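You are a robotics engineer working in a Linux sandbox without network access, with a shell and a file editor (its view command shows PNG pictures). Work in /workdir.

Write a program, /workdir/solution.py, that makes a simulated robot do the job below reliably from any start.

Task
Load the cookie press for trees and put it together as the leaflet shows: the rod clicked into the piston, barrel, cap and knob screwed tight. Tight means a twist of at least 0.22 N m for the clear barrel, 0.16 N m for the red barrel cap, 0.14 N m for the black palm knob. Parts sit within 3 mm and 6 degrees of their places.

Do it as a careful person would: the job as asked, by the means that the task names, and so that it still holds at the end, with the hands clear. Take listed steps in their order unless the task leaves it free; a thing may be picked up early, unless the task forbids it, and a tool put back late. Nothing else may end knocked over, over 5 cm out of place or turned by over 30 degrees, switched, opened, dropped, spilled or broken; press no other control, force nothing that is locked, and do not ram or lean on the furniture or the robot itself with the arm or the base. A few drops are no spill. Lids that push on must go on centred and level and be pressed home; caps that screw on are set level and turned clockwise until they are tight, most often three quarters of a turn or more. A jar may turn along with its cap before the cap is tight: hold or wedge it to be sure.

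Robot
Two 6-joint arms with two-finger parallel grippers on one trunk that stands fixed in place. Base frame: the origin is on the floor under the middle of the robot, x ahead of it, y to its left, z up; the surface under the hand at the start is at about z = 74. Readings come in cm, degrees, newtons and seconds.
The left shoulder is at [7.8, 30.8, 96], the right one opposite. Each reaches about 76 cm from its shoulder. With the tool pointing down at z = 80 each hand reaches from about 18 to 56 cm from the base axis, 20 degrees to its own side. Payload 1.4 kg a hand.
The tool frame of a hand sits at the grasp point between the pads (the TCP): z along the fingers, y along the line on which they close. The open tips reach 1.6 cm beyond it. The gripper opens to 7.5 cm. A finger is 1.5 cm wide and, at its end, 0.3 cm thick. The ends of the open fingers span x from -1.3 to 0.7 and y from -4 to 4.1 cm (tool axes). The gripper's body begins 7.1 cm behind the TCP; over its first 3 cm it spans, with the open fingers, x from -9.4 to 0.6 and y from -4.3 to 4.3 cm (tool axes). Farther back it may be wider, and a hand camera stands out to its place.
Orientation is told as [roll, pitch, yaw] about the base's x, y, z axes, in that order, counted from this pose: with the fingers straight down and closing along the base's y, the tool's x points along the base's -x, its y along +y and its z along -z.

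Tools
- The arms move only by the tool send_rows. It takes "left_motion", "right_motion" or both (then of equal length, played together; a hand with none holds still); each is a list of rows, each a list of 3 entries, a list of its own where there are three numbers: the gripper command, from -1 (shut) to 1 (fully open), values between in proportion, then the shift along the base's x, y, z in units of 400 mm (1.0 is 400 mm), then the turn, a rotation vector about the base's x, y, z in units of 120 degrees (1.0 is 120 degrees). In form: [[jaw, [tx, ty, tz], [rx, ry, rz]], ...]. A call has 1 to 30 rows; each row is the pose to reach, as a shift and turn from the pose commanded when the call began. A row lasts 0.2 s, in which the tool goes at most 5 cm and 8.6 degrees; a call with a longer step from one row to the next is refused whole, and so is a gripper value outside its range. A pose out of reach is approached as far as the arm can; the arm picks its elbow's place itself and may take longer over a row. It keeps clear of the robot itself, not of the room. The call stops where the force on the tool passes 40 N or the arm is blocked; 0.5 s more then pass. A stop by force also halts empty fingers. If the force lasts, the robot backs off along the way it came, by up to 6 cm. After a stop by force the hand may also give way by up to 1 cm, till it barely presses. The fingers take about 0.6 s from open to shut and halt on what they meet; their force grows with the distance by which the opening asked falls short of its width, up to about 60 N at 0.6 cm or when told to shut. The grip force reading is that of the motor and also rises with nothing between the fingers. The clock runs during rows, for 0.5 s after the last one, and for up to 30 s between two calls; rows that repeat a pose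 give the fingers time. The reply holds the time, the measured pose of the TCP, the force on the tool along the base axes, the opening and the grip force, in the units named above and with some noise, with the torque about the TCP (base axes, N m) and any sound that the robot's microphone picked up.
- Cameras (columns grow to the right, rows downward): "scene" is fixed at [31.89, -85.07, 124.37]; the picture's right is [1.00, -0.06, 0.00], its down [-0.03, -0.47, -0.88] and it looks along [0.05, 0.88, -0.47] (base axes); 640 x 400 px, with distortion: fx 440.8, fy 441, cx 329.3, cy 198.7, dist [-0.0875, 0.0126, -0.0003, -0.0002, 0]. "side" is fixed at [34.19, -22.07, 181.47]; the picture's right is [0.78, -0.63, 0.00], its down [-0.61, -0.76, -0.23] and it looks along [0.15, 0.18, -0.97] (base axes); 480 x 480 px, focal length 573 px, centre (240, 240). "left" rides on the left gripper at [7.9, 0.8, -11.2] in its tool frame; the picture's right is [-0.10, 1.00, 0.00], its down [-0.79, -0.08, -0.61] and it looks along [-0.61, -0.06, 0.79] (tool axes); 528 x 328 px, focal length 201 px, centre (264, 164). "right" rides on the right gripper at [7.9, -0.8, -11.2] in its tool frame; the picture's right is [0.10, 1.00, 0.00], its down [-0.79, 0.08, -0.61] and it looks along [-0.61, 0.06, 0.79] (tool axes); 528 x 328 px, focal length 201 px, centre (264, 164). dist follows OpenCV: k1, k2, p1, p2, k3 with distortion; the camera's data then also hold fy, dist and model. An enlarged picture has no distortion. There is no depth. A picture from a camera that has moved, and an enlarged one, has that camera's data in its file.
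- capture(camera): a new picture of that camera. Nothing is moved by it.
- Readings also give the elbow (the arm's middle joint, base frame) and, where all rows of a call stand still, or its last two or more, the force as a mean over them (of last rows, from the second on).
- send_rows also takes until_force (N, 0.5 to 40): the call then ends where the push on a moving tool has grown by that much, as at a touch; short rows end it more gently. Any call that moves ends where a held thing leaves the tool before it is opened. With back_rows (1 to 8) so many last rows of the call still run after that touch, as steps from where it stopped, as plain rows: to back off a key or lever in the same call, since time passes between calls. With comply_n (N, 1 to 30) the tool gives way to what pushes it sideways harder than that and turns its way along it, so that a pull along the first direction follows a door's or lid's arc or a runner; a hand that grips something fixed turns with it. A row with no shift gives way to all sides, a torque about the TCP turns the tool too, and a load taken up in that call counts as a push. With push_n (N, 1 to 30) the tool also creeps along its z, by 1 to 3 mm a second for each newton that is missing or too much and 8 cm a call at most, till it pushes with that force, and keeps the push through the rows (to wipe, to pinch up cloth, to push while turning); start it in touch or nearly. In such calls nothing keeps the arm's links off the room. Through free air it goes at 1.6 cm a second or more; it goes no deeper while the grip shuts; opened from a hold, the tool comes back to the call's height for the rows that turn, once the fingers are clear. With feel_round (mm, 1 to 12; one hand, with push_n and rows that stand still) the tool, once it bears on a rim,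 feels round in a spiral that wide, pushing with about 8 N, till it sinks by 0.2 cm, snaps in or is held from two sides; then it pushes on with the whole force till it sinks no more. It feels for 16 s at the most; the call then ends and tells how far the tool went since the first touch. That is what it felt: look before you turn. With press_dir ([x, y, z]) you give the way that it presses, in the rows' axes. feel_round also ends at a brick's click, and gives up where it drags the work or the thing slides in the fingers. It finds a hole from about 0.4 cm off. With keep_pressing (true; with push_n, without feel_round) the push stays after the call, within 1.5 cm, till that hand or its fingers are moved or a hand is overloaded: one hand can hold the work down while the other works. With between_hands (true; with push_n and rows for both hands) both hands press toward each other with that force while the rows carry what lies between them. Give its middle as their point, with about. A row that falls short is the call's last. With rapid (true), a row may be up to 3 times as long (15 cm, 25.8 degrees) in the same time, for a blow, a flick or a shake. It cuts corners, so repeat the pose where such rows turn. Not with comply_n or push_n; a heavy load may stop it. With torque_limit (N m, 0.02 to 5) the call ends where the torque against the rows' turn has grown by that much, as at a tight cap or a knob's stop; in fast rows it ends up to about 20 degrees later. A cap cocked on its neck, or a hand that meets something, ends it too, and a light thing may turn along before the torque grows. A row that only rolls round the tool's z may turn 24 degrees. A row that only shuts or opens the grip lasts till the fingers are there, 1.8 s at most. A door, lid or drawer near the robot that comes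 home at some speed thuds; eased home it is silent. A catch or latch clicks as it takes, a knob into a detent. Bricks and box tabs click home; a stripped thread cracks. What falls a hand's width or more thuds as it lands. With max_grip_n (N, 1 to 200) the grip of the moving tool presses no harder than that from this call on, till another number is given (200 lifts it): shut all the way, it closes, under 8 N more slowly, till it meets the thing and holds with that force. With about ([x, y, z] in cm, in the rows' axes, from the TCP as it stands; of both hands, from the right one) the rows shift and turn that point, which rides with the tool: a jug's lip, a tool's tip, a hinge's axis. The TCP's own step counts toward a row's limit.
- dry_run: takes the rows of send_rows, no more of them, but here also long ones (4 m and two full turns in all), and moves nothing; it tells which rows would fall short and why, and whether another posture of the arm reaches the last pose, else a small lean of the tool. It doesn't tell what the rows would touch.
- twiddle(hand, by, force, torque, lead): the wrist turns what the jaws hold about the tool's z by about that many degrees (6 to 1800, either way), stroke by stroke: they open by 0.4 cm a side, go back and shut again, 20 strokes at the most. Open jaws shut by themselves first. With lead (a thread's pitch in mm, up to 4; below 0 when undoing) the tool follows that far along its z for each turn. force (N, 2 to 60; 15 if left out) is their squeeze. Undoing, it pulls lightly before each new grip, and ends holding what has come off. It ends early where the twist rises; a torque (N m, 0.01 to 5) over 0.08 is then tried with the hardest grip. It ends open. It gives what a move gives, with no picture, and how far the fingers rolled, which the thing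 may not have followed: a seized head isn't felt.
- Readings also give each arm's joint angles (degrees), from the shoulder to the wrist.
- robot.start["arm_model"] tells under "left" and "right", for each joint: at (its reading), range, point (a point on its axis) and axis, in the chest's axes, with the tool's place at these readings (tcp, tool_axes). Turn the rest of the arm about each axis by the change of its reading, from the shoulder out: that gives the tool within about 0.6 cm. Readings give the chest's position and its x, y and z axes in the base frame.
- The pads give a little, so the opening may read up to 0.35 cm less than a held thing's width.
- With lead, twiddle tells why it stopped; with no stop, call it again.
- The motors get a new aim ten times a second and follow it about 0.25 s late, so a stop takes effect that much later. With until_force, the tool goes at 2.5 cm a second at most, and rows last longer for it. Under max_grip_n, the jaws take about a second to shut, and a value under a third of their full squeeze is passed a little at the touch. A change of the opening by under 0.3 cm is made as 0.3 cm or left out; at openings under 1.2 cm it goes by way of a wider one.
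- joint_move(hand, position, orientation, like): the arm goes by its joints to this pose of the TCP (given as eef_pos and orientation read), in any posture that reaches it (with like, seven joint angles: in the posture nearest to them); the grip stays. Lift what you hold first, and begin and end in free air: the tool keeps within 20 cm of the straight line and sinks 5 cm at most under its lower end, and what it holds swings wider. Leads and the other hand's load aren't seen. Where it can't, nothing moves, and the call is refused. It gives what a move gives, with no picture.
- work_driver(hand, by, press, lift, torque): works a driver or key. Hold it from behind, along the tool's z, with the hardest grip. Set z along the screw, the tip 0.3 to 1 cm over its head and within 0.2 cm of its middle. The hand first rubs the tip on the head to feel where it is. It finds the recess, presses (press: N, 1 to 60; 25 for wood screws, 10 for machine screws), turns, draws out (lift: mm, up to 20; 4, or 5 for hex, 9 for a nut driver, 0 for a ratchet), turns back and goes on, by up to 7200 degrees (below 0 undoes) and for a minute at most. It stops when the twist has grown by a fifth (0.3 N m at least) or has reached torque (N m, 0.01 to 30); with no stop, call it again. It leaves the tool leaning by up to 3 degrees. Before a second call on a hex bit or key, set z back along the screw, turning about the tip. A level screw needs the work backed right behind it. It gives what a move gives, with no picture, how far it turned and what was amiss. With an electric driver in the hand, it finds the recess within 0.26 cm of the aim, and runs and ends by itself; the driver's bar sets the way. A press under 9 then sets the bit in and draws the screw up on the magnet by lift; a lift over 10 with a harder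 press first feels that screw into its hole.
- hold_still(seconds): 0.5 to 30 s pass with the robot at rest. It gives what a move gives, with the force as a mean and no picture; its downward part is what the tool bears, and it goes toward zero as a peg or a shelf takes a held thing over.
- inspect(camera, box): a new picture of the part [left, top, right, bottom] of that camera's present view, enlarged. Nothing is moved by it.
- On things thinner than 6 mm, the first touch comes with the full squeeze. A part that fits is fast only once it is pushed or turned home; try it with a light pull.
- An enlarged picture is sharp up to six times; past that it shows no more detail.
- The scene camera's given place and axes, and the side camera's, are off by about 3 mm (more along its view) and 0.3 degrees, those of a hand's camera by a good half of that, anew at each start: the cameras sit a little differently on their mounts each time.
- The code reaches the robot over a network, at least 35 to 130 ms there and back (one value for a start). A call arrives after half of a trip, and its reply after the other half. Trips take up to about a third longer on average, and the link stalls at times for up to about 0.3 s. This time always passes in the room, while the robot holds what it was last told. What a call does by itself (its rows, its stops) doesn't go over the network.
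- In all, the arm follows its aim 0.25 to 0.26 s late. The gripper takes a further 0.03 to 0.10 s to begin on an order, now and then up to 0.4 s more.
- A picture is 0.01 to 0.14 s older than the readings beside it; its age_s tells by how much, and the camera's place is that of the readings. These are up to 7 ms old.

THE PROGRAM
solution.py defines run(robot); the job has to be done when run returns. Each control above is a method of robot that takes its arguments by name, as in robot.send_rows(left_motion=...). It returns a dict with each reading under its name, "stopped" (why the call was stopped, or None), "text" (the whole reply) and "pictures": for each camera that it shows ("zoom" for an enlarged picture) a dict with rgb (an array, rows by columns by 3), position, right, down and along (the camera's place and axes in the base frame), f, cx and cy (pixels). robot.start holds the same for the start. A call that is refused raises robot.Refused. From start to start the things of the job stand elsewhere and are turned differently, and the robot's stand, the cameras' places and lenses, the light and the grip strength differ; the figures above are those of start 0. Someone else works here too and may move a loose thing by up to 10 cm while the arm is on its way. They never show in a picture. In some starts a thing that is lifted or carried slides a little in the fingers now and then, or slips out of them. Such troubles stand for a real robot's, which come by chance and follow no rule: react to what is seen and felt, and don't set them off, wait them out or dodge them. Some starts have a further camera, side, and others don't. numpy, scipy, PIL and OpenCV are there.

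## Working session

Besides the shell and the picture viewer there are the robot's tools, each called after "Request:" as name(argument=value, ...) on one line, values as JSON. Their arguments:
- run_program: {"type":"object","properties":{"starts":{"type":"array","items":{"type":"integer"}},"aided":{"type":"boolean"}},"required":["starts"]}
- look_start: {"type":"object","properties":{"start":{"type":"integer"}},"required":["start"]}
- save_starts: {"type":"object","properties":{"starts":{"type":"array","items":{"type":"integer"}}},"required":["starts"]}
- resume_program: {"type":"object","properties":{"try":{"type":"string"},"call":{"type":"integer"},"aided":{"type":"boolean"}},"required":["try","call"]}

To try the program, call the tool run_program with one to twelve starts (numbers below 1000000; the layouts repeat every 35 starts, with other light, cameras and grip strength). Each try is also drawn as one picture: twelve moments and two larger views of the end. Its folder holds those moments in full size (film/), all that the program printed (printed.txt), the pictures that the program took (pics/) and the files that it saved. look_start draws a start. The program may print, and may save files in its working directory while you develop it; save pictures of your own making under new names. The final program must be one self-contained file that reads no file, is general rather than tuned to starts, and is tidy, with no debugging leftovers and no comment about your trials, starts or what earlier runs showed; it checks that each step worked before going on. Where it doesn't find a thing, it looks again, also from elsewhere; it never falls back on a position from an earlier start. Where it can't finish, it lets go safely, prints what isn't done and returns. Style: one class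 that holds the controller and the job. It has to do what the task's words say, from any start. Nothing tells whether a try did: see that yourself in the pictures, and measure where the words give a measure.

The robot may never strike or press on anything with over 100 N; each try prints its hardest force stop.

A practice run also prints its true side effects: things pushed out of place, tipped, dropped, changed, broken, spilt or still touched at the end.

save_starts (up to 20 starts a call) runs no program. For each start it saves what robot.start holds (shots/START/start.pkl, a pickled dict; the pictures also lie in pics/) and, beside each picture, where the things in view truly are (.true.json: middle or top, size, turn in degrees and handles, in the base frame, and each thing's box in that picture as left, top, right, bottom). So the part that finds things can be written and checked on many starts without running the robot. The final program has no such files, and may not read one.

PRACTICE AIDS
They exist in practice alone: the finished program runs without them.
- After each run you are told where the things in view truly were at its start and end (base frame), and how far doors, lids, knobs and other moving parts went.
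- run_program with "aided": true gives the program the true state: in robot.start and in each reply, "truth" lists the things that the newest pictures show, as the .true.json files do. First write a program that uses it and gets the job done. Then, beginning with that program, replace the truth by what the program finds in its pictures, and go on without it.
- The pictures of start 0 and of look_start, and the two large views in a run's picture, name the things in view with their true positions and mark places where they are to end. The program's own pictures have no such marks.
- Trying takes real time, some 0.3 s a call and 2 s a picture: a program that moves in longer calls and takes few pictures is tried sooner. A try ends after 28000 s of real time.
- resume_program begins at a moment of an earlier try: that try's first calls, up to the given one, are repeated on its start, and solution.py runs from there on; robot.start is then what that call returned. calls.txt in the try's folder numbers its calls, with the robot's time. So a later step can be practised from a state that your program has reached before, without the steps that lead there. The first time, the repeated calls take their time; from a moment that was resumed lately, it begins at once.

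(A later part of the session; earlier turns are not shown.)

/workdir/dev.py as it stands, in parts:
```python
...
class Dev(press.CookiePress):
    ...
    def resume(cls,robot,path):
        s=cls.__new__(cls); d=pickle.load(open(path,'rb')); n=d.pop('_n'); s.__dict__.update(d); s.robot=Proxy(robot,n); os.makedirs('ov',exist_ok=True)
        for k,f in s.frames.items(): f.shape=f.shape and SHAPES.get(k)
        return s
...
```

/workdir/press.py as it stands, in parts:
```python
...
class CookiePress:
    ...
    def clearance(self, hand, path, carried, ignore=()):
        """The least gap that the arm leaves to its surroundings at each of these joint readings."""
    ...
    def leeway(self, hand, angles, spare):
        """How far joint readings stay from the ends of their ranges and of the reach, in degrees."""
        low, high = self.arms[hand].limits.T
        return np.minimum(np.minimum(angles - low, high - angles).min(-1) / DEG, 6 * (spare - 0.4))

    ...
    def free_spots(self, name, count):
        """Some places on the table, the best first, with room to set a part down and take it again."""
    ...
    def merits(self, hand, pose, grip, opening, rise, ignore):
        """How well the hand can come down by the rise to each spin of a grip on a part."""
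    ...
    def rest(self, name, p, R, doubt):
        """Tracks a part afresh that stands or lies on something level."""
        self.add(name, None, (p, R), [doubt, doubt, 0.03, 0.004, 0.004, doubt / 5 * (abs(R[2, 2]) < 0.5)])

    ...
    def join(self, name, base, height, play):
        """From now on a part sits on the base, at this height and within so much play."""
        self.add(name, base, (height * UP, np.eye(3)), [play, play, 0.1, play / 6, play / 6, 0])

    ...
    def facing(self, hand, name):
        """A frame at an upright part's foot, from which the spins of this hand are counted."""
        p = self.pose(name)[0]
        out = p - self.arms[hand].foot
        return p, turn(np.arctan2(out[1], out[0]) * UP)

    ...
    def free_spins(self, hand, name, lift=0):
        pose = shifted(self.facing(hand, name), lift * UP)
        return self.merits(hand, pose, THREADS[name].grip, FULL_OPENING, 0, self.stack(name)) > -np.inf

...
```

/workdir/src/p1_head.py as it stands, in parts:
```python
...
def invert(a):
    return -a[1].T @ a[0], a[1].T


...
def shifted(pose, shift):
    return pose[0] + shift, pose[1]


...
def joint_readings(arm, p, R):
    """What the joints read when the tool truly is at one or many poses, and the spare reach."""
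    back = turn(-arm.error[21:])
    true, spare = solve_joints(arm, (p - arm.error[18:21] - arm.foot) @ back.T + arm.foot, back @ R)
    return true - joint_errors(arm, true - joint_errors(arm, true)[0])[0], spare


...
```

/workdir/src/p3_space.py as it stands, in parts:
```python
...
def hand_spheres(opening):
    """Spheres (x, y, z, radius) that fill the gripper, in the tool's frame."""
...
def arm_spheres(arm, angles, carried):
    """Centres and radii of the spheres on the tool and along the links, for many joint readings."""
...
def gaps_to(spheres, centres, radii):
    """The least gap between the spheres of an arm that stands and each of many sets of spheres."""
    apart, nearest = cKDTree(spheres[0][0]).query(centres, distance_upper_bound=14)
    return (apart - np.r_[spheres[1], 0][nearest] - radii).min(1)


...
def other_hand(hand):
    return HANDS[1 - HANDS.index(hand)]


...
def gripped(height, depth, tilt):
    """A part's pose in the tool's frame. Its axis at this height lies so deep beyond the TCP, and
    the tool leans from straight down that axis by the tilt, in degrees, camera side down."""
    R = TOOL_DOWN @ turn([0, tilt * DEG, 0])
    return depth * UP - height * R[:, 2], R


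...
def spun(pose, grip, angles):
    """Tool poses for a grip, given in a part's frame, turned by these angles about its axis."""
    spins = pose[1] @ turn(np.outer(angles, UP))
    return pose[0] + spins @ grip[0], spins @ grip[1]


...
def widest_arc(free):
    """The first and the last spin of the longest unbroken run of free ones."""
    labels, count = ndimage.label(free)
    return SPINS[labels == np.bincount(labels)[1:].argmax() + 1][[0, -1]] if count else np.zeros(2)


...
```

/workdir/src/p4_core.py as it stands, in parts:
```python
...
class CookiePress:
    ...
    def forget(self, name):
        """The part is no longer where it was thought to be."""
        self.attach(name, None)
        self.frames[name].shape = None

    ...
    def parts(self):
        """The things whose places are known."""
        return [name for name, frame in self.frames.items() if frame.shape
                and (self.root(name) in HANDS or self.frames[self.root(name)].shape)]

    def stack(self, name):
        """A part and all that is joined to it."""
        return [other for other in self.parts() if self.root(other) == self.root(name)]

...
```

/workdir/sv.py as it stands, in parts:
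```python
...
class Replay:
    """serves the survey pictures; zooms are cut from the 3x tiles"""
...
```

```bash
cd /workdir; cat dev.py; echo ------; cat off.py; echo -----; cat sv.py; echo -----; cat t6.py; echo ----; cat lg; cat build.py
```

```text
import os
os.environ.setdefault('OPENBLAS_NUM_THREADS','1')
import pickle,time,sys,traceback
import numpy as np, cv2
cv2.setNumThreads(1)
import press
from press import *
np.set_printoptions(precision=2,suppress=True,linewidth=170)
NAMES={'foot ring':'ring','green tree disc':'disc','dough log':'dough','white piston':'piston','orange stop collar':'collar','clear barrel':'barrel','steel rod':'rod','red barrel cap':'cap','black palm knob':'knob','yellow star disc':'star','pink heart disc':'heart','white coaster':'coaster','leaflet':'leaflet'}
def truth_pose(t):
    S=SHAPES[NAMES[t['name']]]; c=np.array(t['centre'],float)
    if t['tilt']>45: ax=heading(np.radians(t['yaw']))
    else: ax=UP; c[2]=t['foot_top_z'][0]+S.height/2
    return c-ax*S.height/2,along(ax)
class Proxy:
    def __init__(s,robot,n=0):
        s.r=robot; s.start=robot.start; s.Refused=robot.Refused; s.n=n; s.f=open('log.txt','w',buffering=1); s.truth={}; s.t=robot.start.get('time_s',0)
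        s.keep(robot.start)
    def keep(s,r):
        for t in r.get('truth') or []: s.truth[NAMES.get(t['name'],t['name'])]=t
    def log(s,*a): print(*a,file=s.f)
    def __getattr__(s,name):
        def call(**kw):
            try: r=getattr(s.r,name)(**kw)
            except s.Refused as e:
                s.log('REFUSED',name,e); raise
            s.n+=1; s.keep(r); s.t=r.get('time_s',s.t)
            if name not in('capture','inspect'):
                h=kw.get('hand') or ('left' if 'left_motion' in kw else 'right')
                m=kw.get(h+'_motion'); o={k:v for k,v in kw.items() if 'motion' not in k}
                extra={k:v for k,v in r.items() if not k.startswith(('left','right','chest')) and k not in('text','pictures','truth','time_s','stopped','stops so far')}
                if h+'_eef_pos' in r:
                    s.log('#%d t%.0f %s %s'%(s.n,s.t,name[:4],h[0]),('n%d j%.2f d%s'%(len(m),m[-1][0],np.array(m[-1][1])*40) if m else ''),o or '','p',r[h+'_eef_pos'],'F',r[h+'_contact_force'],'T',r[h+'_wrist_torque'],'w',r[h+'_gripper_width'],'g',r[h+'_grasp_force'],r['stopped'] or '',extra or '')
                if os.environ.get('VERB') or s.__dict__.get('verbose'): s.log('    TEXT',[l for l in r['text'].split('\n') if not l.startswith(('left','right','chest','time_s','truth'))])
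            return r
        return call
class Dev(press.CookiePress):
    overlays=True
    def __init__(s,robot):
        super().__init__(Proxy(robot)); os.makedirs('ov',exist_ok=True)
    @classmethod
    def resume(cls,robot,path):
        s=cls.__new__(cls); d=pickle.load(open(path,'rb')); n=d.pop('_n'); s.__dict__.update(d); s.robot=Proxy(robot,n); os.makedirs('ov',exist_ok=True)
        for k,f in s.frames.items(): f.shape=f.shape and SHAPES.get(k)
        return s
    def log(s,*a): s.robot.log(*a)
    def checkpoint(s,tag):
        d={k:v for k,v in s.__dict__.items() if k not in('robot','last_fit')}; d['_n']=s.robot.n
        pickle.dump(d,open('ck_%s.pkl'%tag,'wb')); s.log('CHECKPOINT',tag,'call',s.robot.n); print('ck',tag,s.robot.n)
    def from_truth(s):
        for n,t in s.robot.truth.items():
            if n in SHAPES and n!='leaflet': s.add(n,None,truth_pose(t),[.06,.06,.02,.002,.002,.02])
        if 'rod' in s.frames: s.add('holder',None,(s.pose('rod')[0]-.6*UP,np.eye(3)),[.1,.1,.02,.002,.002,.02])
    def show(s,name):
        p,R=s.pose(name); t=s.robot.truth.get(name); c=p+R[:,2]*SHAPES[name].height/2
        return '%s c%s tilt %.1f'%(name,c,angle_between(R[:,2],UP)/DEG)+(' true %s tilt %s yaw %s'%(t['centre'],t['tilt'],t['yaw']) if t else '')
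    def draw(s,view,names,tag):
        im=view.rgb.copy(); view.pose=s.pose(view.camera)
        for name in names:
            pose=s.pose(name); e=visible_outline(view,SHAPES[name],pose,lambda p:s.hidden(view.pose[0],p,name),260)
            for x,y in np.round(project(view,e.points@pose[1].T+pose[0])).astype(int): im[y:y+1,x:x+1]=(0,255,0) if name!='disc' else (255,0,255)
        cv2.putText(im,tag,(3,im.shape[0]-6),0,.45,(255,255,0),1)
        cv2.imwrite('ov/%03d_%s.png'%(s.robot.n,names[0] if names else 'x'),im[...,::-1])
    def fit(s,view,name):
        s.last_fit=super().fit(view,name); return s.last_fit
    def measure(s,view,name):
        t=time.process_time(); ok=super().measure(view,name); f=s.last_fit
        if f is None: return ok
        tag='%s %s '%(view.camera[:5],name)+('none' if f is None else 'sup %.2f sur %.0f m%.1f sh%.1f'%(f.support,f.surprise,f.match,f.share))+('' if ok else ' REJECT')
        s.log('  @%d'%s.robot.n,tag,'' if f is None else 'd%s r%s'%(f.motion[:3],f.motion[3:]/DEG),s.show(name),'%.2fs'%(time.process_time()-t))
        if s.overlays:
            old=s.frames[name].pose
            if not ok and f is not None:
                base=s.pose(s.frames[name].parent); s.frames[name].pose=compose(invert(base),nudged(s.pose(name),f.motion))
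            s.draw(view,[name],tag); s.frames[name].pose=old
        return ok
def tool(yaw,tilt=0):
    return turn(UP*yaw*DEG)@turn([0,-tilt*DEG,0])@TOOL_DOWN
class Job(Dev):
    """production steps with finding done by the truth"""
    def upgrade(s):
        for a in s.arms.values():
            if not hasattr(a,'aim'): a.aim=a.read; a.width=a.opening
        return s
    def find(s,name):
        if name in s.parts(): return
        s.snap('side'); s.snap('scene'); s.log('FIND by truth',name); p,R=truth_pose(s.robot.truth[name]); s.rest(name,p,R,.2)
    def free_spots(s,name): return [np.array([36.,y,74]) for y in (-20,-15,15,20)]
    def tr(s,*names):
        s.snap('side'); s.log('   TRUE',*['%s %s t%s y%s |'%(n,s.robot.truth[n]['centre'],s.robot.truth[n]['tilt'],s.robot.truth[n]['yaw']) for n in names])
------
from dev import *
import json
class Fake:
    Refused=RuntimeError
    def __init__(s,k):
        s.start=pickle.load(open(f'/workdir/shots/{k}/start.pkl','rb')); T={}
        for c in ('left','right','scene','side'):
            for t in json.load(open(f'/workdir/shots/{k}/pics/000_{c}.true.json'))['things']: T[t['name']]=t
        s.start['truth']=list(T.values())
def calibrated(k):
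    os.makedirs('/tmp/o',exist_ok=True); os.chdir('/tmp/o')
    s=Dev(Fake(k)); s.overlays=False; s.from_truth(); ok={}
    for c in ('scene','side','left','right'):
        v=s.frames[c+' camera'].view; v.camera=c+' camera'
        for rep in range(2):
            for n in ('cap','coaster','star','heart','dough','disc','piston','holder','knob','ring','barrel','collar'):
                if n in s.frames and not ok.get((c,n)): ok[c,n]=s.measure(v,n)
        v.pose=s.pose(v.camera)
    return s,ok
if __name__=='__main__':
    out={}
    for k in range(35):
        s,ok=calibrated(k)
        out[k]=dict(ok=ok,poses={n:s.pose(n) for n in s.frames},hands={h:s.pose(h) for h in HANDS})
        print(k,[sum(v for (c,n),v in ok.items() if c==cc) for cc in ('scene','side','left','right')],flush=True)
    pickle.dump(out,open('/workdir/offcal.pkl','wb'))
-----
from dev import *
import glob
class Replay:
    """serves the survey pictures; zooms are cut from the 3x tiles"""
    Refused=RuntimeError
    def __init__(s,k):
        s.d=pickle.load(open(glob.glob('/workdir/runs/02[45]_start%d/survey.pkl'%k)[0],'rb')); s.start=dict(s.d['start'],truth=list(s.d['truth'].values())); s.v=None
    def goto(s,i):
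        s.v=s.d['views'][i]; s.pics=[dict(p,rgb=cv2.imdecode(p['rgb'],1)) for p in s.v['pics']]; return s.v
    def capture(s,camera): return {'pictures':{camera:s.pics[0]}}
    def inspect(s,camera,box):
        b=s.pics[0]; k=b.get('dist',[0])[0]; c=np.array([b['cx'],b['cy']]); q=(np.array(box,float).reshape(2,2)-c)/b['f']; q=q*(1-k*(q*q).sum(1,keepdims=True))
        f=min(s.pics[1]['f'],640/(q[1,0]-q[0,0]),400/(q[1,1]-q[0,1])); size=np.round((q[1]-q[0])*f).astype(int); cc=-q[0]*f
        def warp(p,im,**k):
            r=f/p['f']; return cv2.warpAffine(im,np.array([[r,0,cc[0]-.5-r*(p['cx']-.5)],[0,r,cc[1]-.5-r*(p['cy']-.5)]]),tuple(int(x) for x in size),**k)
        out=warp(b,as_view(b).rgb)
        for p in s.pics[1:]:
            m=warp(p,np.ones(p['rgb'].shape[:2],np.float32))>.999
            if m.any(): out[m]=warp(p,p['rgb'])[m]
        return {'pictures':{'zoom':dict(rgb=out,f=f,cx=cc[0],cy=cc[1],**{n:b[n] for n in('position','right','down','along')})}}
class O(Dev):
    overlays=False
    def rating(s,view,name,guess):
        r=super().rating(view,name,guess); f=s.last_fit; T=s.robot.truth.get(name)
        s.log('   rate',name,'f%.0f'%view.f,guess[0],'ax',guess[1][:,2],guess[2],'%.2f'%r,'' if f is None else 'sup %.2f sur %.0f m%.1f sh%.1f'%(f.support,f.surprise,f.match,f.share),'err %.1f'%np.linalg.norm(guess[0]-T['centre']) if T else ''); return r
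if __name__=='__main__':
  for k in eval(sys.argv[1]):
    os.makedirs('/tmp/o%d'%k,exist_ok=True); os.chdir('/tmp/o%d'%k); rp=Replay(k); s=O(rp); t=time.time(); out=[]; ims=[]
    for i in eval(sys.argv[2]) if len(sys.argv)>2 else (0,1,2,4,5):
        v=rp.goto(i); s.note(v['reading']); c=v['camera']; s.log('VIEW',i,c)
        s.scan(c); bad=[]
        for n in SHAPES:
            if n not in s.parts(): bad.append('-'+n); continue
            T=s.robot.truth.get(n)
            if T and n!='leaflet':
                e=np.linalg.norm(middle(SHAPES[n],s.pose(n))-T['centre'])
                if e>(2.2 if i==0 else 1.3): bad.append('%s!%.0f'%(n,e))
        out.append(' '.join(bad))
        v=s.snap(c); im=v.rgb.copy()
        for n in s.parts():
            pose=s.pose(n); e=visible_outline(v,SHAPES[n],pose,lambda p:np.zeros(len(p),bool),400 if SHAPES[n].flat else 50)
            for x,y in np.round(project(v,e.points@pose[1].T+pose[0])).astype(int): im[y,x]=(0,255,0)
        cv2.putText(im,'%d/%d'%(k,i),(3,15),0,.6,(255,255,0),2); cv2.imwrite('/workdir/v/sv_%02d_%d.png'%(k,i),im[...,::-1])
    s.checkpoint('survey') if 0 else pickle.dump({k:v for k,v in s.__dict__.items() if k not in('robot','last_fit')}|{'_n':0},open('ck.pkl','wb'))
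    print(k,'%.0fs'%(time.time()-t),' | '.join(out),flush=True)
-----
from sv import *
class P(Dev): pass
for k in eval(sys.argv[1]):
    os.chdir('/tmp/o%d'%k); s=P.resume(Replay(k),'ck.pkl'); t=time.time(); out=[]
    site=s.free_spots('ring',1)[0]; goal=((site,np.eye(3)),3,[])
    def how(name,goal):
        fit=FITS[name]; plan=s.choose(name,s.pose(name),fit.good,[goal])
        if plan: return '%s:%s%.0f'%(name[:3],plan.hand[0],plan.merit)
        spots=[(q,np.eye(3)) for q in s.free_spots(name,10)]; spots=[(q,3,[]) for q in spots if s.choose(name,q,fit.good[:2],[goal])]
        plan=s.choose(name,s.pose(name),fit.spare,spots)
        return '%s:VIA%s%s'%(name[:3],plan.hand[0],plan.goal[0][:2].astype(int)) if plan else name+':NONE(%d)'%len(spots)
    out.append(how('ring',goal)); s.rest('ring',site,np.eye(3),.1)
    for name in ('disc','barrel','dough','piston','rod','cap','collar','knob'):
        fit=FITS[name]; depth=fit.seat if fit.rim is None else max(fit.seat,fit.rim-SHAPES[name].height+1)
        out.append(how(name,((s.on_axis(fit.guide,depth),np.eye(3)),fit.entry+2.5-depth,s.stack('ring'))))
        if name in THREADS:
            sc=THREADS[name]; s.join(name,sc.base,sc.seat,.05); r=''
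            for h in HANDS:
                try: pl=s.plan_steadying(h,name); a='%.0f'%(np.ptp(pl.arc)/DEG)
                except Trouble: a='X'
                r+=' %.0f/%s'%(np.ptp(widest_arc(s.free_spins(h,name)))/DEG,a)
            out.append('('+r[1:]+')')
        else: s.join(name,fit.guide,fit.seat,.05)
    print(k,'%.0fs'%(time.time()-t),site[:2],*out,flush=True)
----
#!/bin/bash
grep -v " none " $1/log.txt | sed -e 's/ d\[[^]]*\] r\[[^]]*\]//' -e 's/ 0\.[0-9]*s$//' -e 's/the force on the tool changed by as much as was/FORCE/' | cut -c1-${3:-190} | tail -n +${2:-1}
import glob,sys
open('/workdir/press.py','w').write(''.join(open(f).read() for f in sorted(glob.glob('/workdir/src/p*.py'))))
```

```bash
cd /workdir; ls /tmp/o0 /tmp/o11 | head; cat > t7.py <<'E'
from sv import *
class P(Dev): pass
k=int(sys.argv[1]); os.chdir('/tmp/o%d'%k); s=P.resume(Replay(k),'ck.pkl')
site=s.free_spots('ring',1)[0]; print(site)
s.rest('ring',site,np.eye(3),.1); s.join('barrel','ring',1.5,.05)
for n in s.parts(): print(n,s.pose(n)[0])
for helper in HANDS:
  for lift in (9,12):
    for tilt in (90,75,65,55):
        hold=gripped(1.3,.3,tilt)
        pose=shifted(s.facing(helper,'ring'),lift*UP)
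        p,R=spun(pose,invert(hold),SPINS)
        a,sp=joint_readings(s.arms[helper],p,R); lw=s.leeway(helper,a,sp)
        g=s.clearance(helper,a,hand_spheres(7.5),[other_hand(helper),'ring','barrel'])
        p,R=spun(pose,invert(shifted(hold,6*UP)),SPINS)
        a2,sp=joint_readings(s.arms[helper],p,R); lw2=s.leeway(helper,a2,sp)
        g2=s.clearance(helper,a2,hand_spheres(7.5),[other_hand(helper),'ring','barrel'])
        print(helper,lift,tilt,[(int(SPINS[i]/DEG),int(lw[i]),int(lw2[i]),round(g[i],1),round(g2[i],1)) for i in range(48) if lw[i]>-5])
E
python3 t7.py 0
```

```text
/tmp/o0:
ck.pkl
log.txt
ov

/tmp/o11:
ck.pkl
log.txt
ov
[31.  0. 74.]
leaflet [79.42  5.57 87.24]
coaster [54.16 34.92 74.03]
cap [ 46.89 -37.39  74.01]
disc [39.15 30.87 76.17]
star [39.29 39.49 76.21]
heart [39.16 22.47 76.19]
rack [39.26 30.76 74.01]
dough [58.82  9.61 73.99]
holder [ 55.07 -12.16  74.01]
piston [39.56 10.54 73.99]
collar [ 32.96 -27.05  74.05]
knob [ 49.48 -21.76  73.96]
ring [31.  0. 74.]
barrel [31.   0.  75.5]
rod [ 55.03 -12.14  74.54]
left 9 90 [(-59, -3, -59, np.float64(-0.8), np.float64(-0.9)), (59, -2, -58, np.float64(-5.4), np.float64(-9.4))]
left 9 75 [(-75, -3, -23, np.float64(1.0), np.float64(3.6)), (-67, 11, -8, np.float64(1.0), np.float64(2.6)), (-59, 12, 11, np.float64(1.5), np.float64(2.4)), (-52, 17, 12, np.float64(2.7), np.float64(2.5)), (-45, 24, 16, np.float64(4.2), np.float64(3.5)), (-37, 27, 22, np.float64(5.8), np.float64(6.0)), (-29, 22, 15, np.float64(5.4), np.float64(5.1)), (-22, 16, 9, np.float64(3.5), np.float64(2.6)), (-14, 12, 5, np.float64(1.9), np.float64(0.7)), (-7, 9, 2, np.float64(0.6), np.float64(-0.2)), (0, 8, 1, np.float64(-0.4), np.float64(-0.4)), (7, 9, 2, np.float64(-1.1), np.float64(-0.7)), (14, 11, 4, np.float64(-1.5), np.float64(-1.3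)), (22, 15, 8, np.float64(-1.5), np.float64(-2.6)), (29, 22, 14, np.float64(-1.8), np.float64(-3.6)), (37, 26, 21, np.float64(-2.2), np.float64(-4.3)), (45, 27, 19, np.float64(-2.3), np.float64(-4.6)), (52, 20, 14, np.float64(-2.3), np.float64(-4.6)), (59, 15, 13, np.float64(-2.2), np.float64(-4.4)), (67, 13, 0, np.float64(-2.0), np.float64(-5.5)), (75, 5, -15, np.float64(-1.4), np.float64(-5.1))]
left 9 65 [(-82, -2, -15, np.float64(3.6), np.float64(6.0)), (-75, 12, -4, np.float64(3.6), np.float64(6.0)), (-67, 21, 9, np.float64(3.6), np.float64(5.9)), (-59, 23, 21, np.float64(3.9), np.float64(5.9)), (-52, 26, 22, np.float64(4.8), np.float64(5.9)), (-45, 32, 26, np.float64(6.0), np.float64(6.0)), (-37, 32, 29, np.float64(6.0), np.float64(6.0)), (-29, 28, 22, np.float64(6.0), np.float64(6.0)), (-22, 24, 17, np.float64(6.0), np.float64(6.0)), (-14, 22, 13, np.float64(5.1), np.float64(5.6)), (-7, 20, 10, np.float64(4.0), np.float64(4.0)), (0, 20, 9, np.float64(3.3), np.float64(1.9)), (7, 20, 10, np.float64(2.8), np.float64(-0.0)), (14, 22, 12, np.float64(2.6), np.float64(-1.6)), (22, 24, 16, np.float64(1.9), np.float64(-2.9)), (29, 27, 21, np.float64(1.2), np.float64(-3.9)), (37, 32, 28, np.float64(0.7), np.float64(-4.6)), (45, 35, 29, np.float64(0.5), np.float64(-4.9)), (52, 30, 25, np.float64(0.5), np.float64(-4.9)), (59, 25, 23, np.float64(0.6), np.float64(-4.8)), (67, 24, 17, np.float64(1.0), np.float64(-4.2)), (75, 20, 3, np.float64(1.6), np.float64(-3.3)), (82, 5, -8, np.float64(2.4), np.float64(-2.2))]
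left 9 55 [(-90, -2, -11, np.float64(6.0), np.float64(6.0)), (-82, 8, -2, np.float64(6.0), np.float64(6.0)), (-75, 21, 8, np.float64(6.0), np.float64(6.0)), (-67, 31, 20, np.float64(6.0), np.float64(6.0)), (-59, 33, 31, np.float64(6.0), np.float64(6.0)), (-52, 36, 33, np.float64(6.0), np.float64(6.0)), (-45, 41, 36, np.float64(6.0), np.float64(6.0)), (-37, 39, 38, np.float64(6.0), np.float64(6.0)), (-29, 35, 32, np.float64(6.0), np.float64(6.0)), (-22, 32, 27, np.float64(6.0), np.float64(6.0)), (-14, 30, 24, np.float64(6.0), np.float64(6.0)), (-7, 29, 22, np.float64(6.0), np.float64(4.1)), (0, 28, 21, np.float64(5.2), np.float64(2.1)), (7, 29, 21, np.float64(3.8), np.float64(0.2)), (14, 30, 23, np.float64(2.6), np.float64(-1.4)), (22, 32, 26, np.float64(1.7), np.float64(-2.7)), (29, 35, 31, np.float64(0.9), np.float64(-3.7)), (37, 39, 37, np.float64(0.5), np.float64(-4.3)), (45, 44, 40, np.float64(0.3), np.float64(-4.6)), (52, 39, 36, np.float64(0.3), np.float64(-4.7)), (59, 36, 34, np.float64(0.4), np.float64(-4.5)), (67, 34, 28, np.float64(0.7), np.float64(-4.0)), (75, 28, 16, np.float64(1.4), np.float64(-3.1)), (82, 16, 5, np.float64(2.2), np.float64(-1.9)), (90, 4, -4, np.float64(3.3), np.float64(-0.4)), (97, -4, -15, np.float64(4.7), np.float64(1.3))]
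left 12 90 [(-59, 0, -59, np.float64(0.8), np.float64(1.6)), (-52, -1, -3, np.float64(1.9), np.float64(1.8)), (52, -1, -1, np.float64(-5.1), np.float64(-4.9)), (59, 2, -58, np.float64(-5.0), np.float64(-9.4))]
left 12 75 [(-75, -3, -23, np.float64(4.0), np.float64(6.0)), (-67, 11, -8, np.float64(4.0), np.float64(5.4)), (-59, 12, 11, np.float64(4.2), np.float64(5.3)), (-52, 17, 12, np.float64(4.9), np.float64(5.4)), (-45, 24, 16, np.float64(6.0), np.float64(6.0)), (-37, 28, 23, np.float64(6.0), np.float64(6.0)), (-29, 23, 17, np.float64(6.0), np.float64(6.0)), (-22, 19, 11, np.float64(5.0), np.float64(4.9)), (-14, 17, 6, np.float64(3.6), np.float64(3.4)), (-7, 15, 4, np.float64(2.6), np.float64(2.7)), (0, 15, 2, np.float64(1.9), np.float64(2.1)), (7, 15, 3, np.float64(1.5), np.float64(0.3)), (14, 17, 6, np.float64(1.4), np.float64(-1.3)), (22, 19, 10, np.float64(1.2), np.float64(-2.6)), (29, 22, 16, np.float64(0.9), np.float64(-3.6)), (37, 27, 23, np.float64(0.8), np.float64(-4.3)), (45, 27, 19, np.float64(0.7), np.float64(-4.6)), (52, 20, 14, np.float64(0.7), np.float64(-4.6)), (59, 15, 13, np.float64(0.8), np.float64(-4.4)), (67, 13, 0, np.float64(0.8), np.float64(-3.9)), (75, 5, -15, np.float64(1.1), np.float64(-3.9))]
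left 12 65 [(-82, -2, -15, np.float64(6.0), np.float64(6.0)), (-75, 12, -4, np.float64(6.0), np.float64(6.0)), (-67, 21, 9, np.float64(6.0), np.float64(6.0)), (-59, 23, 21, np.float64(6.0), np.float64(6.0)), (-52, 26, 22, np.float64(6.0), np.float64(6.0)), (-45, 32, 26, np.float64(6.0), np.float64(6.0)), (-37, 34, 32, np.float64(6.0), np.float64(6.0)), (-29, 30, 26, np.float64(6.0), np.float64(6.0)), (-22, 26, 20, np.float64(6.0), np.float64(6.0)), (-14, 24, 16, np.float64(6.0), np.float64(6.0)), (-7, 22, 14, np.float64(6.0), np.float64(4.0)), (0, 22, 13, np.float64(5.4), np.float64(1.9)), (7, 22, 14, np.float64(4.0), np.float64(-0.0)), (14, 23, 16, np.float64(2.8), np.float64(-1.6)), (22, 26, 19, np.float64(1.9), np.float64(-2.9)), (29, 29, 25, np.float64(1.2), np.float64(-3.9)), (37, 33, 31, np.float64(0.7), np.float64(-4.6)), (45, 35, 29, np.float64(0.5), np.float64(-4.9)), (52, 30, 25, np.float64(0.5), np.float64(-4.9)), (59, 25, 23, np.float64(0.6), np.float64(-4.8)), (67, 24, 17, np.float64(1.0), np.float64(-4.2)), (75, 20, 3, np.float64(1.6), np.float64(-3.3)), (82, 5, -8, np.float64(2.4), np.float64(-2.2))]
left 12 55 [(-90, -2, -11, np.float64(6.0), np.float64(6.0)), (-82, 8, -2, np.float64(6.0), np.float64(6.0)), (-75, 21, 8, np.float64(6.0), np.float64(6.0)), (-67, 31, 20, np.float64(6.0), np.float64(6.0)), (-59, 33, 31, np.float64(6.0), np.float64(6.0)), (-52, 36, 33, np.float64(6.0), np.float64(6.0)), (-45, 41, 36, np.float64(6.0), np.float64(6.0)), (-37, 42, 41, np.float64(6.0), np.float64(6.0)), (-29, 38, 36, np.float64(6.0), np.float64(6.0)), (-22, 35, 31, np.float64(6.0), np.float64(6.0)), (-14, 33, 28, np.float64(6.0), np.float64(6.0)), (-7, 31, 26, np.float64(6.0), np.float64(4.1)), (0, 31, 25, np.float64(5.2), np.float64(2.1)), (7, 31, 26, np.float64(3.8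), np.float64(0.2)), (14, 32, 27, np.float64(2.6), np.float64(-1.4)), (22, 34, 31, np.float64(1.7), np.float64(-2.7)), (29, 37, 35, np.float64(0.9), np.float64(-3.6)), (37, 41, 41, np.float64(0.5), np.float64(-3.6)), (45, 44, 40, np.float64(0.3), np.float64(-3.6)), (52, 39, 36, np.float64(0.3), np.float64(-3.6)), (59, 36, 34, np.float64(0.4), np.float64(-3.6)), (67, 34, 28, np.float64(0.7), np.float64(-3.6)), (75, 28, 14, np.float64(1.4), np.float64(-3.1)), (82, 16, 2, np.float64(2.2), np.float64(-1.9)), (90, 4, -9, np.float64(3.3), np.float64(-0.4)), (97, -4, -21, np.float64(4.7), np.float64(1.3))]
right 9 90 []
right 9 75 [(-75, 1, -18, np.float64(-1.4), np.float64(-5.2)), (-67, 13, -4, np.float64(-2.0), np.float64(-5.8)), (-59, 14, 13, np.float64(-2.2), np.float64(-4.4)), (-52, 19, 13, np.float64(-2.3), np.float64(-4.6)), (-45, 26, 18, np.float64(-2.3), np.float64(-4.6)), (-37, 26, 21, np.float64(-2.2), np.float64(-4.3)), (-29, 19, 14, np.float64(-1.8), np.float64(-3.6)), (-22, 12, 8, np.float64(-1.4), np.float64(-2.6)), (-14, 8, 4, np.float64(-1.4), np.float64(-1.3)), (-7, 5, 1, np.float64(-1.0), np.float64(-0.7)), (0, 4, 0, np.float64(-0.3), np.float64(-0.4)), (7, 5, 1, np.float64(0.7), np.float64(-0.2)), (14, 7, 3, np.float64(2.0), np.float64(0.8)), (22, 12, 8, np.float64(3.6), np.float64(2.6)), (29, 18, 13, np.float64(5.4), np.float64(5.1)), (37, 25, 20, np.float64(6.0), np.float64(6.0)), (45, 25, 17, np.float64(6.0), np.float64(6.0)), (52, 18, 12, np.float64(6.0), np.float64(6.0)), (59, 13, 11, np.float64(6.0), np.float64(6.0)), (67, 11, -6, np.float64(6.0), np.float64(6.0)), (75, -1, -22, np.float64(6.0), np.float64(4.6))]
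right 9 65 [(-82, 2, -10, np.float64(2.4), np.float64(-2.2)), (-75, 17, 0, np.float64(1.6), np.float64(-3.3)), (-67, 23, 14, np.float64(1.0), np.float64(-4.2)), (-59, 25, 23, np.float64(0.6), np.float64(-4.8)), (-52, 28, 24, np.float64(0.5), np.float64(-4.9)), (-45, 34, 28, np.float64(0.5), np.float64(-4.9)), (-37, 31, 28, np.float64(0.7), np.float64(-4.6)), (-29, 27, 21, np.float64(1.2), np.float64(-3.9)), (-22, 23, 16, np.float64(1.9), np.float64(-2.9)), (-14, 21, 12, np.float64(2.7), np.float64(-1.6)), (-7, 19, 9, np.float64(2.9), np.float64(-0.0)), (0, 19, 8, np.float64(3.3), np.float64(1.9)), (7, 19, 9, np.float64(4.1), np.float64(4.0)), (14, 21, 11, np.float64(5.1), np.float64(5.6)), (22, 23, 15, np.float64(6.0), np.float64(6.0)), (29, 26, 20, np.float64(6.0), np.float64(6.0)), (37, 31, 27, np.float64(6.0), np.float64(6.0)), (45, 33, 27, np.float64(6.0), np.float64(6.0)), (52, 27, 23, np.float64(6.0), np.float64(6.0)), (59, 23, 21, np.float64(6.0), np.float64(6.0)), (67, 21, 11, np.float64(6.0), np.float64(6.0)), (75, 14, -2, np.float64(6.0), np.float64(6.0)), (82, 0, -14, np.float64(6.0), np.float64(6.0))]
right 9 55 [(-90, 2, -6, np.float64(3.3), np.float64(-0.4)), (-82, 13, 2, np.float64(2.2), np.float64(-1.9)), (-75, 26, 13, np.float64(1.4), np.float64(-3.1)), (-67, 33, 25, np.float64(0.7), np.float64(-4.0)), (-59, 35, 33, np.float64(0.4), np.float64(-4.5)), (-52, 38, 35, np.float64(0.3), np.float64(-4.7)), (-45, 43, 38, np.float64(0.3), np.float64(-4.6)), (-37, 38, 36, np.float64(0.5), np.float64(-4.3)), (-29, 34, 30, np.float64(0.9), np.float64(-3.7)), (-22, 31, 26, np.float64(1.7), np.float64(-2.7)), (-14, 29, 22, np.float64(2.6), np.float64(-1.4)), (-7, 27, 20, np.float64(3.8), np.float64(0.2)), (0, 27, 20, np.float64(5.2), np.float64(2.1)), (7, 27, 20, np.float64(6.0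), np.float64(4.1)), (14, 29, 22, np.float64(6.0), np.float64(6.0)), (22, 31, 25, np.float64(6.0), np.float64(6.0)), (29, 34, 30, np.float64(6.0), np.float64(6.0)), (37, 38, 36, np.float64(6.0), np.float64(6.0)), (45, 42, 37, np.float64(6.0), np.float64(6.0)), (52, 37, 34, np.float64(6.0), np.float64(6.0)), (59, 34, 32, np.float64(6.0), np.float64(6.0)), (67, 32, 22, np.float64(6.0), np.float64(6.0)), (75, 23, 10, np.float64(6.0), np.float64(6.0)), (82, 10, 0, np.float64(6.0), np.float64(6.0)), (90, 0, -9, np.float64(6.0), np.float64(5.8))]
right 12 90 [(-59, 0, -59, np.float64(-5.0), np.float64(-9.4)), (-52, -4, -3, np.float64(-5.1), np.float64(-4.8)), (59, -2, -59, np.float64(5.2), np.float64(5.2))]
right 12 75 [(-75, 1, -18, np.float64(1.1), np.float64(-4.0)), (-67, 13, -4, np.float64(0.8), np.float64(-3.9)), (-59, 14, 13, np.float64(0.8), np.float64(-4.4)), (-52, 19, 13, np.float64(0.7), np.float64(-4.6)), (-45, 26, 18, np.float64(0.7), np.float64(-4.6)), (-37, 26, 23, np.float64(0.8), np.float64(-4.3)), (-29, 22, 15, np.float64(0.9), np.float64(-3.6)), (-22, 18, 9, np.float64(1.2), np.float64(-2.6)), (-14, 16, 5, np.float64(1.4), np.float64(-1.3)), (-7, 14, 2, np.float64(1.6), np.float64(0.3)), (0, 13, 1, np.float64(1.9), np.float64(2.1)), (7, 14, 2, np.float64(2.7), np.float64(2.7)), (14, 15, 5, np.float64(3.7), np.float64(3.4)), (22, 18, 9, np.float64(5.1), np.float64(4.9)), (29, 21, 15, np.float64(6.0), np.float64(6.0)), (37, 26, 22, np.float64(6.0), np.float64(6.0)), (45, 25, 17, np.float64(6.0), np.float64(6.0)), (52, 18, 12, np.float64(6.0), np.float64(6.0)), (59, 13, 11, np.float64(6.0), np.float64(6.0)), (67, 11, -6, np.float64(6.0), np.float64(6.0)), (75, -1, -22, np.float64(6.0), np.float64(6.0))]
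right 12 65 [(-82, 2, -10, np.float64(2.4), np.float64(-2.2)), (-75, 17, 0, np.float64(1.6), np.float64(-3.3)), (-67, 23, 14, np.float64(1.0), np.float64(-4.2)), (-59, 25, 23, np.float64(0.6), np.float64(-4.8)), (-52, 28, 24, np.float64(0.5), np.float64(-4.9)), (-45, 34, 28, np.float64(0.5), np.float64(-4.9)), (-37, 33, 31, np.float64(0.7), np.float64(-4.6)), (-29, 28, 24, np.float64(1.2), np.float64(-3.9)), (-22, 25, 19, np.float64(1.9), np.float64(-2.9)), (-14, 22, 15, np.float64(2.8), np.float64(-1.6)), (-7, 21, 12, np.float64(4.0), np.float64(-0.0)), (0, 20, 12, np.float64(5.4), np.float64(1.9)), (7, 21, 12, np.float64(6.0), np.float64(4.0)), (14, 22, 15, np.float64(6.0), np.float64(6.0)), (22, 25, 18, np.float64(6.0), np.float64(6.0)), (29, 28, 24, np.float64(6.0), np.float64(6.0)), (37, 32, 30, np.float64(6.0), np.float64(6.0)), (45, 33, 27, np.float64(6.0), np.float64(6.0)), (52, 27, 23, np.float64(6.0), np.float64(6.0)), (59, 23, 21, np.float64(6.0), np.float64(6.0)), (67, 21, 11, np.float64(6.0), np.float64(6.0)), (75, 14, -2, np.float64(6.0), np.float64(6.0)), (82, 0, -14, np.float64(6.0), np.float64(6.0))]
right 12 55 [(-90, 2, -7, np.float64(3.3), np.float64(-0.4)), (-82, 13, 2, np.float64(2.2), np.float64(-1.9)), (-75, 26, 13, np.float64(1.4), np.float64(-3.1)), (-67, 33, 25, np.float64(0.7), np.float64(-3.6)), (-59, 35, 33, np.float64(0.4), np.float64(-3.6)), (-52, 38, 35, np.float64(0.3), np.float64(-3.6)), (-45, 43, 38, np.float64(0.3), np.float64(-3.6)), (-37, 41, 40, np.float64(0.5), np.float64(-3.6)), (-29, 37, 34, np.float64(0.9), np.float64(-3.6)), (-22, 33, 30, np.float64(1.7), np.float64(-2.7)), (-14, 31, 26, np.float64(2.6), np.float64(-1.4)), (-7, 30, 24, np.float64(3.8), np.float64(0.2)), (0, 29, 24, np.float64(5.2), np.float64(2.1)), (7, 30, 24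, np.float64(6.0), np.float64(4.1)), (14, 31, 26, np.float64(6.0), np.float64(6.0)), (22, 33, 29, np.float64(6.0), np.float64(6.0)), (29, 36, 34, np.float64(6.0), np.float64(6.0)), (37, 40, 39, np.float64(6.0), np.float64(6.0)), (45, 42, 37, np.float64(6.0), np.float64(6.0)), (52, 37, 34, np.float64(6.0), np.float64(6.0)), (59, 34, 32, np.float64(6.0), np.float64(6.0)), (67, 32, 22, np.float64(6.0), np.float64(6.0)), (75, 23, 10, np.float64(6.0), np.float64(6.0)), (82, 10, 0, np.float64(6.0), np.float64(6.0)), (90, 0, -9, np.float64(6.0), np.float64(6.0))]
```

```bash
cd /workdir; cat > t7.py <<'E'
from sv import *
class P(Dev): pass
k=int(sys.argv[1]); os.chdir('/tmp/o%d'%k); s=P.resume(Replay(k),'ck.pkl')
site=np.array([31.,0,74])
for n in s.parts():
    if n!='leaflet': s.forget(n)
s.rest('ring',site,np.eye(3),.1)
def test(name,steadied,height,depth,tilts,lifts,hand='right'):
  helper=other_hand(hand); screw=THREADS[name]
  for lift in lifts:
    free=s.free_spins(hand,name,lift)
    p,R=spun(shifted(s.facing(hand,name),lift*UP),screw.grip,SPINS)
    turning=arm_spheres(s.arms[hand],joint_readings(s.arms[hand],p,R)[0],hand_spheres(min(7.5,FITS[name].width+1.2)))
    for tilt in tilts:
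        hold=gripped(height,depth,tilt); pose=shifted(s.facing(helper,steadied),lift*UP); opening=min(FITS[steadied].width+2.5,7.5)
        merit=np.minimum(*(s.merits(helper,pose,invert(shifted(hold,back*UP)),opening,0,s.stack(name)) for back in (0,6)))
        own=s.clearance(helper,joint_readings(s.arms[helper],*spun(pose,invert(hold),SPINS))[0],hand_spheres(opening),[hand])
        p,R=spun(pose,invert(hold),SPINS); out=[]
        for i in np.flatnonzero(merit>-np.inf)[::2]:
            a=joint_readings(s.arms[helper],p[i:i+1],R[i:i+1])[0]
            g=gaps_to(arm_spheres(s.arms[helper],a,hand_spheres(FITS[steadied].width)),*turning)
            out.append('%d:%d/%d'%(SPINS[i]/DEG,np.ptp(widest_arc(free&(g>1)))/DEG,np.ptp(widest_arc(free&(g>.4)))/DEG))
        print(name,'lift',lift,'free %d'%(np.ptp(widest_arc(free))/DEG),'tilt',tilt,*out)
s.join('barrel','ring',1.5,.05)
test('barrel','ring',1.3,.3,(80,75,65,55,-50,-60,-70,-80),(0,3,9))
s.join('cap','barrel',8.8,.05)
test('cap','barrel',5.3,.3,(75,-50,-62,-70,-80),(0,4))
test('cap','barrel',3.5,.3,(75,-50,-62,-70,-80),(0,4))
s.join('piston','barrel',7.6,.05);s.join('rod','piston',.8,.05); s.join('knob','rod',9.85,.05)
test('knob','rod',7.3,.5,(75,-50,-65,-75,-85),(0,))
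E
python3 t7.py 0
```

```text
barrel lift 0 free 232 tilt 80
barrel lift 0 free 232 tilt 75
barrel lift 0 free 232 tilt 65
barrel lift 0 free 232 tilt 55
barrel lift 0 free 232 tilt -50
barrel lift 0 free 232 tilt -60
barrel lift 0 free 232 tilt -70
barrel lift 0 free 232 tilt -80
barrel lift 3 free 232 tilt 80
barrel lift 3 free 232 tilt 75
barrel lift 3 free 232 tilt 65
barrel lift 3 free 232 tilt 55 -75:0/0 -59:0/0 -45:0/0 -29:0/0 -14:0/0 0:0/0
barrel lift 3 free 232 tilt -50 90:0/0 105:0/0 119:0/0
barrel lift 3 free 232 tilt -60
barrel lift 3 free 232 tilt -70
barrel lift 3 free 232 tilt -80
barrel lift 9 free 232 tilt 80 -52:0/22 -37:0/37
barrel lift 9 free 232 tilt 75 -59:0/0 -45:0/0 -29:0/0 -14:0/14
barrel lift 9 free 232 tilt 65 -67:0/0 -52:0/0 -37:0/0 -22:0/0 -7:0/0
barrel lift 9 free 232 tilt 55 -75:0/0 -59:0/0 -45:0/0 -29:0/0 -14:0/0 0:0/0
barrel lift 9 free 232 tilt -50 97:0/0 112:0/0 127:0/0
barrel lift 9 free 232 tilt -60 105:0/0 119:7/14
barrel lift 9 free 232 tilt -70 105:52/59 119:67/74
barrel lift 9 free 232 tilt -80 112:90/232
cap lift 0 free 239 tilt 75
cap lift 0 free 239 tilt -50 90:0/22 105:0/14 119:0/29
cap lift 0 free 239 tilt -62 97:14/22 112:29/37 127:44/52
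cap lift 0 free 239 tilt -70
cap lift 0 free 239 tilt -80
cap lift 4 free 74 tilt 75 -59:0/0 -45:0/0 -29:0/0 -14:0/0
cap lift 4 free 74 tilt -50 97:0/14 112:0/22 127:0/37
cap lift 4 free 74 tilt -62 105:22/29 119:37/44
cap lift 4 free 74 tilt -70 105:44/52 119:59/67
cap lift 4 free 74 tilt -80 112:74/74
cap lift 0 free 239 tilt 75
cap lift 0 free 239 tilt -50 90:7/14 105:0/7 119:14/22
cap lift 0 free 239 tilt -62
cap lift 0 free 239 tilt -70
cap lift 0 free 239 tilt -80
cap lift 4 free 74 tilt 75 -59:0/0 -45:0/0 -29:0/0
cap lift 4 free 74 tilt -50 97:0/7 112:7/14 127:22/29
cap lift 4 free 74 tilt -62 105:14/22 119:29/37
cap lift 4 free 74 tilt -70 105:44/52 119:59/67
cap lift 4 free 74 tilt -80 119:74/74
knob lift 0 free 232 tilt 75 -59:0/0 -45:0/0 -29:0/0 -14:0/0 0:0/0
knob lift 0 free 232 tilt -50 -119:0/0 -105:0/0 112:0/0 127:0/0
knob lift 0 free 232 tilt -65 112:29/52 127:44/67
knob lift 0 free 232 tilt -75 112:74/82
knob lift 0 free 232 tilt -85
```

```bash
cd /workdir; cat > t7.py <<'E'
from sv import *
class P(Dev): pass
k=int(sys.argv[1]); os.chdir('/tmp/o%d'%k); s=P.resume(Replay(k),'ck.pkl')
for n in s.parts():
    if n!='leaflet': s.forget(n)
def arcs(hand,grip,lift=0):
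  name='knob'; helper=other_hand(hand); THREADS['knob'].grip=grip
  free=s.free_spins(hand,name,0); best=0
  p,R=spun(s.facing(hand,name),grip,SPINS)
  turning=arm_spheres(s.arms[hand],joint_readings(s.arms[hand],p,R)[0],hand_spheres(FITS[name].width+1.2))
  for tilt in (-65,-72,-80):
        hold=gripped(7.0,.9,tilt); pose=s.facing(helper,'rod')
        merit=np.minimum(*(s.merits(helper,pose,invert(shifted(hold,back*UP)),4,0,s.stack(name)) for back in (0,4)))
        p,R=spun(pose,invert(hold),SPINS)
        for i in np.flatnonzero(merit>-np.inf):
            a=joint_readings(s.arms[helper],p[i:i+1],R[i:i+1])[0]
            g=gaps_to(arm_spheres(s.arms[helper],a,hand_spheres(1.2)),*turning)
            best=max(best,np.ptp(widest_arc(free&(g>.8)))/DEG)
  up=s.merits(hand,s.facing(hand,name),grip,6,3,s.stack(name))>-np.inf
  return '%3d/%3d/%2d'%(np.ptp(widest_arc(free))/DEG,best,up.sum())
for tilt in (0,15):
 print('tilt',tilt,'right hand turns; y=',*range(-16,17,4))
 for x in range(24,43,3):
  out=[]
  for y in range(-16,17,4):
    s.rest('ring',np.array([x,y,74.]),np.eye(3),.1); s.join('barrel','ring',1.5,.05);s.join('cap','barrel',8.8,.05);s.join('piston','barrel',7.6,.05);s.join('rod','piston',.8,.05); s.join('knob','rod',9.85,.05)
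    out.append(arcs('right',invert(gripped(1.9,.8,tilt))))
  print(x,*out,sep=' | ')
E
python3 t7.py 0
```

```text
tilt 0 right hand turns; y= -16 -12 -8 -4 0 4 8 12 16
24 | 239/ 74/33 | 239/ 74/33 | 239/ 74/33 | 239/ 74/33 | 239/ 74/33 | 232/ 82/11 |  52/ 52/ 0 |   0/  0/ 0 |   0/  0/ 0
27 | 239/ 82/33 | 239/ 82/33 | 239/ 82/33 | 239/ 82/33 | 232/ 82/19 |  97/ 90/ 7 |  29/ 29/ 0 |   0/  0/ 0 |   0/  0/ 0
30 | 239/ 90/33 | 239/ 90/33 | 239/ 82/33 | 232/ 90/29 | 232/ 90/11 |  59/ 59/ 1 |  14/ 14/ 0 |   0/  0/ 0 |   0/  0/ 0
33 | 239/ 97/33 | 239/ 97/33 | 239/ 90/32 | 232/ 97/15 |  82/ 82/ 5 |  29/ 29/ 0 |   0/  0/ 0 |   0/  0/ 0 |   0/  0/ 0
36 | 239/105/33 | 232/ 97/32 | 232/ 97/17 | 232/ 97/ 7 |  44/ 44/ 0 |   7/  7/ 0 |   0/  0/ 0 |   0/  0/ 0 |   0/  0/ 0
39 | 232/ 75/25 | 232/105/15 | 232/105/ 7 |  52/ 52/ 0 |  14/ 14/ 0 |   0/  0/ 0 |   0/  0/ 0 |   0/  0/ 0 |   0/  0/ 0
42 | 232/ 74/11 |  90/ 90/ 5 |  52/ 52/ 0 |  22/ 22/ 0 |   0/  0/ 0 |   0/  0/ 0 |   0/  0/ 0 |   0/  0/ 0 |   0/  0/ 0
tilt 15 right hand turns; y= -16 -12 -8 -4 0 4 8 12 16
24 | 217/217/29 | 217/217/29 | 217/217/29 | 217/217/29 | 217/217/27 | 217/217/24 | 180/180/19 | 135/135/12 |   0/  0/ 0
27 | 217/217/29 | 217/217/30 | 217/217/29 | 217/217/28 | 217/217/25 | 210/210/23 | 165/165/17 | 119/119/ 0 |   0/  0/ 0
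30 | 217/217/30 | 217/217/29 | 217/217/29 | 217/217/27 | 217/217/25 | 195/195/21 | 150/150/15 |  59/ 59/ 0 |   0/  0/ 0
33 | 217/217/29 | 217/217/29 | 217/217/27 | 217/217/25 | 210/210/22 | 165/165/17 | 119/119/ 7 |   0/  0/ 0 |   0/  0/ 0
36 | 217/217/29 | 217/217/27 | 217/217/25 | 210/210/23 | 180/180/19 | 150/150/13 |  52/ 52/ 0 |   0/  0/ 0 |   0/  0/ 0
39 | 217/ 22/27 | 217/217/25 | 210/210/23 | 195/195/19 | 157/157/15 | 105/105/ 0 |   0/  0/ 0 |   0/  0/ 0 |   0/  0/ 0
42 | 217/ 22/24 | 210/210/23 | 180/180/19 | 165/165/15 | 119/119/ 5 |   0/  0/ 0 |   0/  0/ 0 |   0/  0/ 0 |   0/  0/ 0
```

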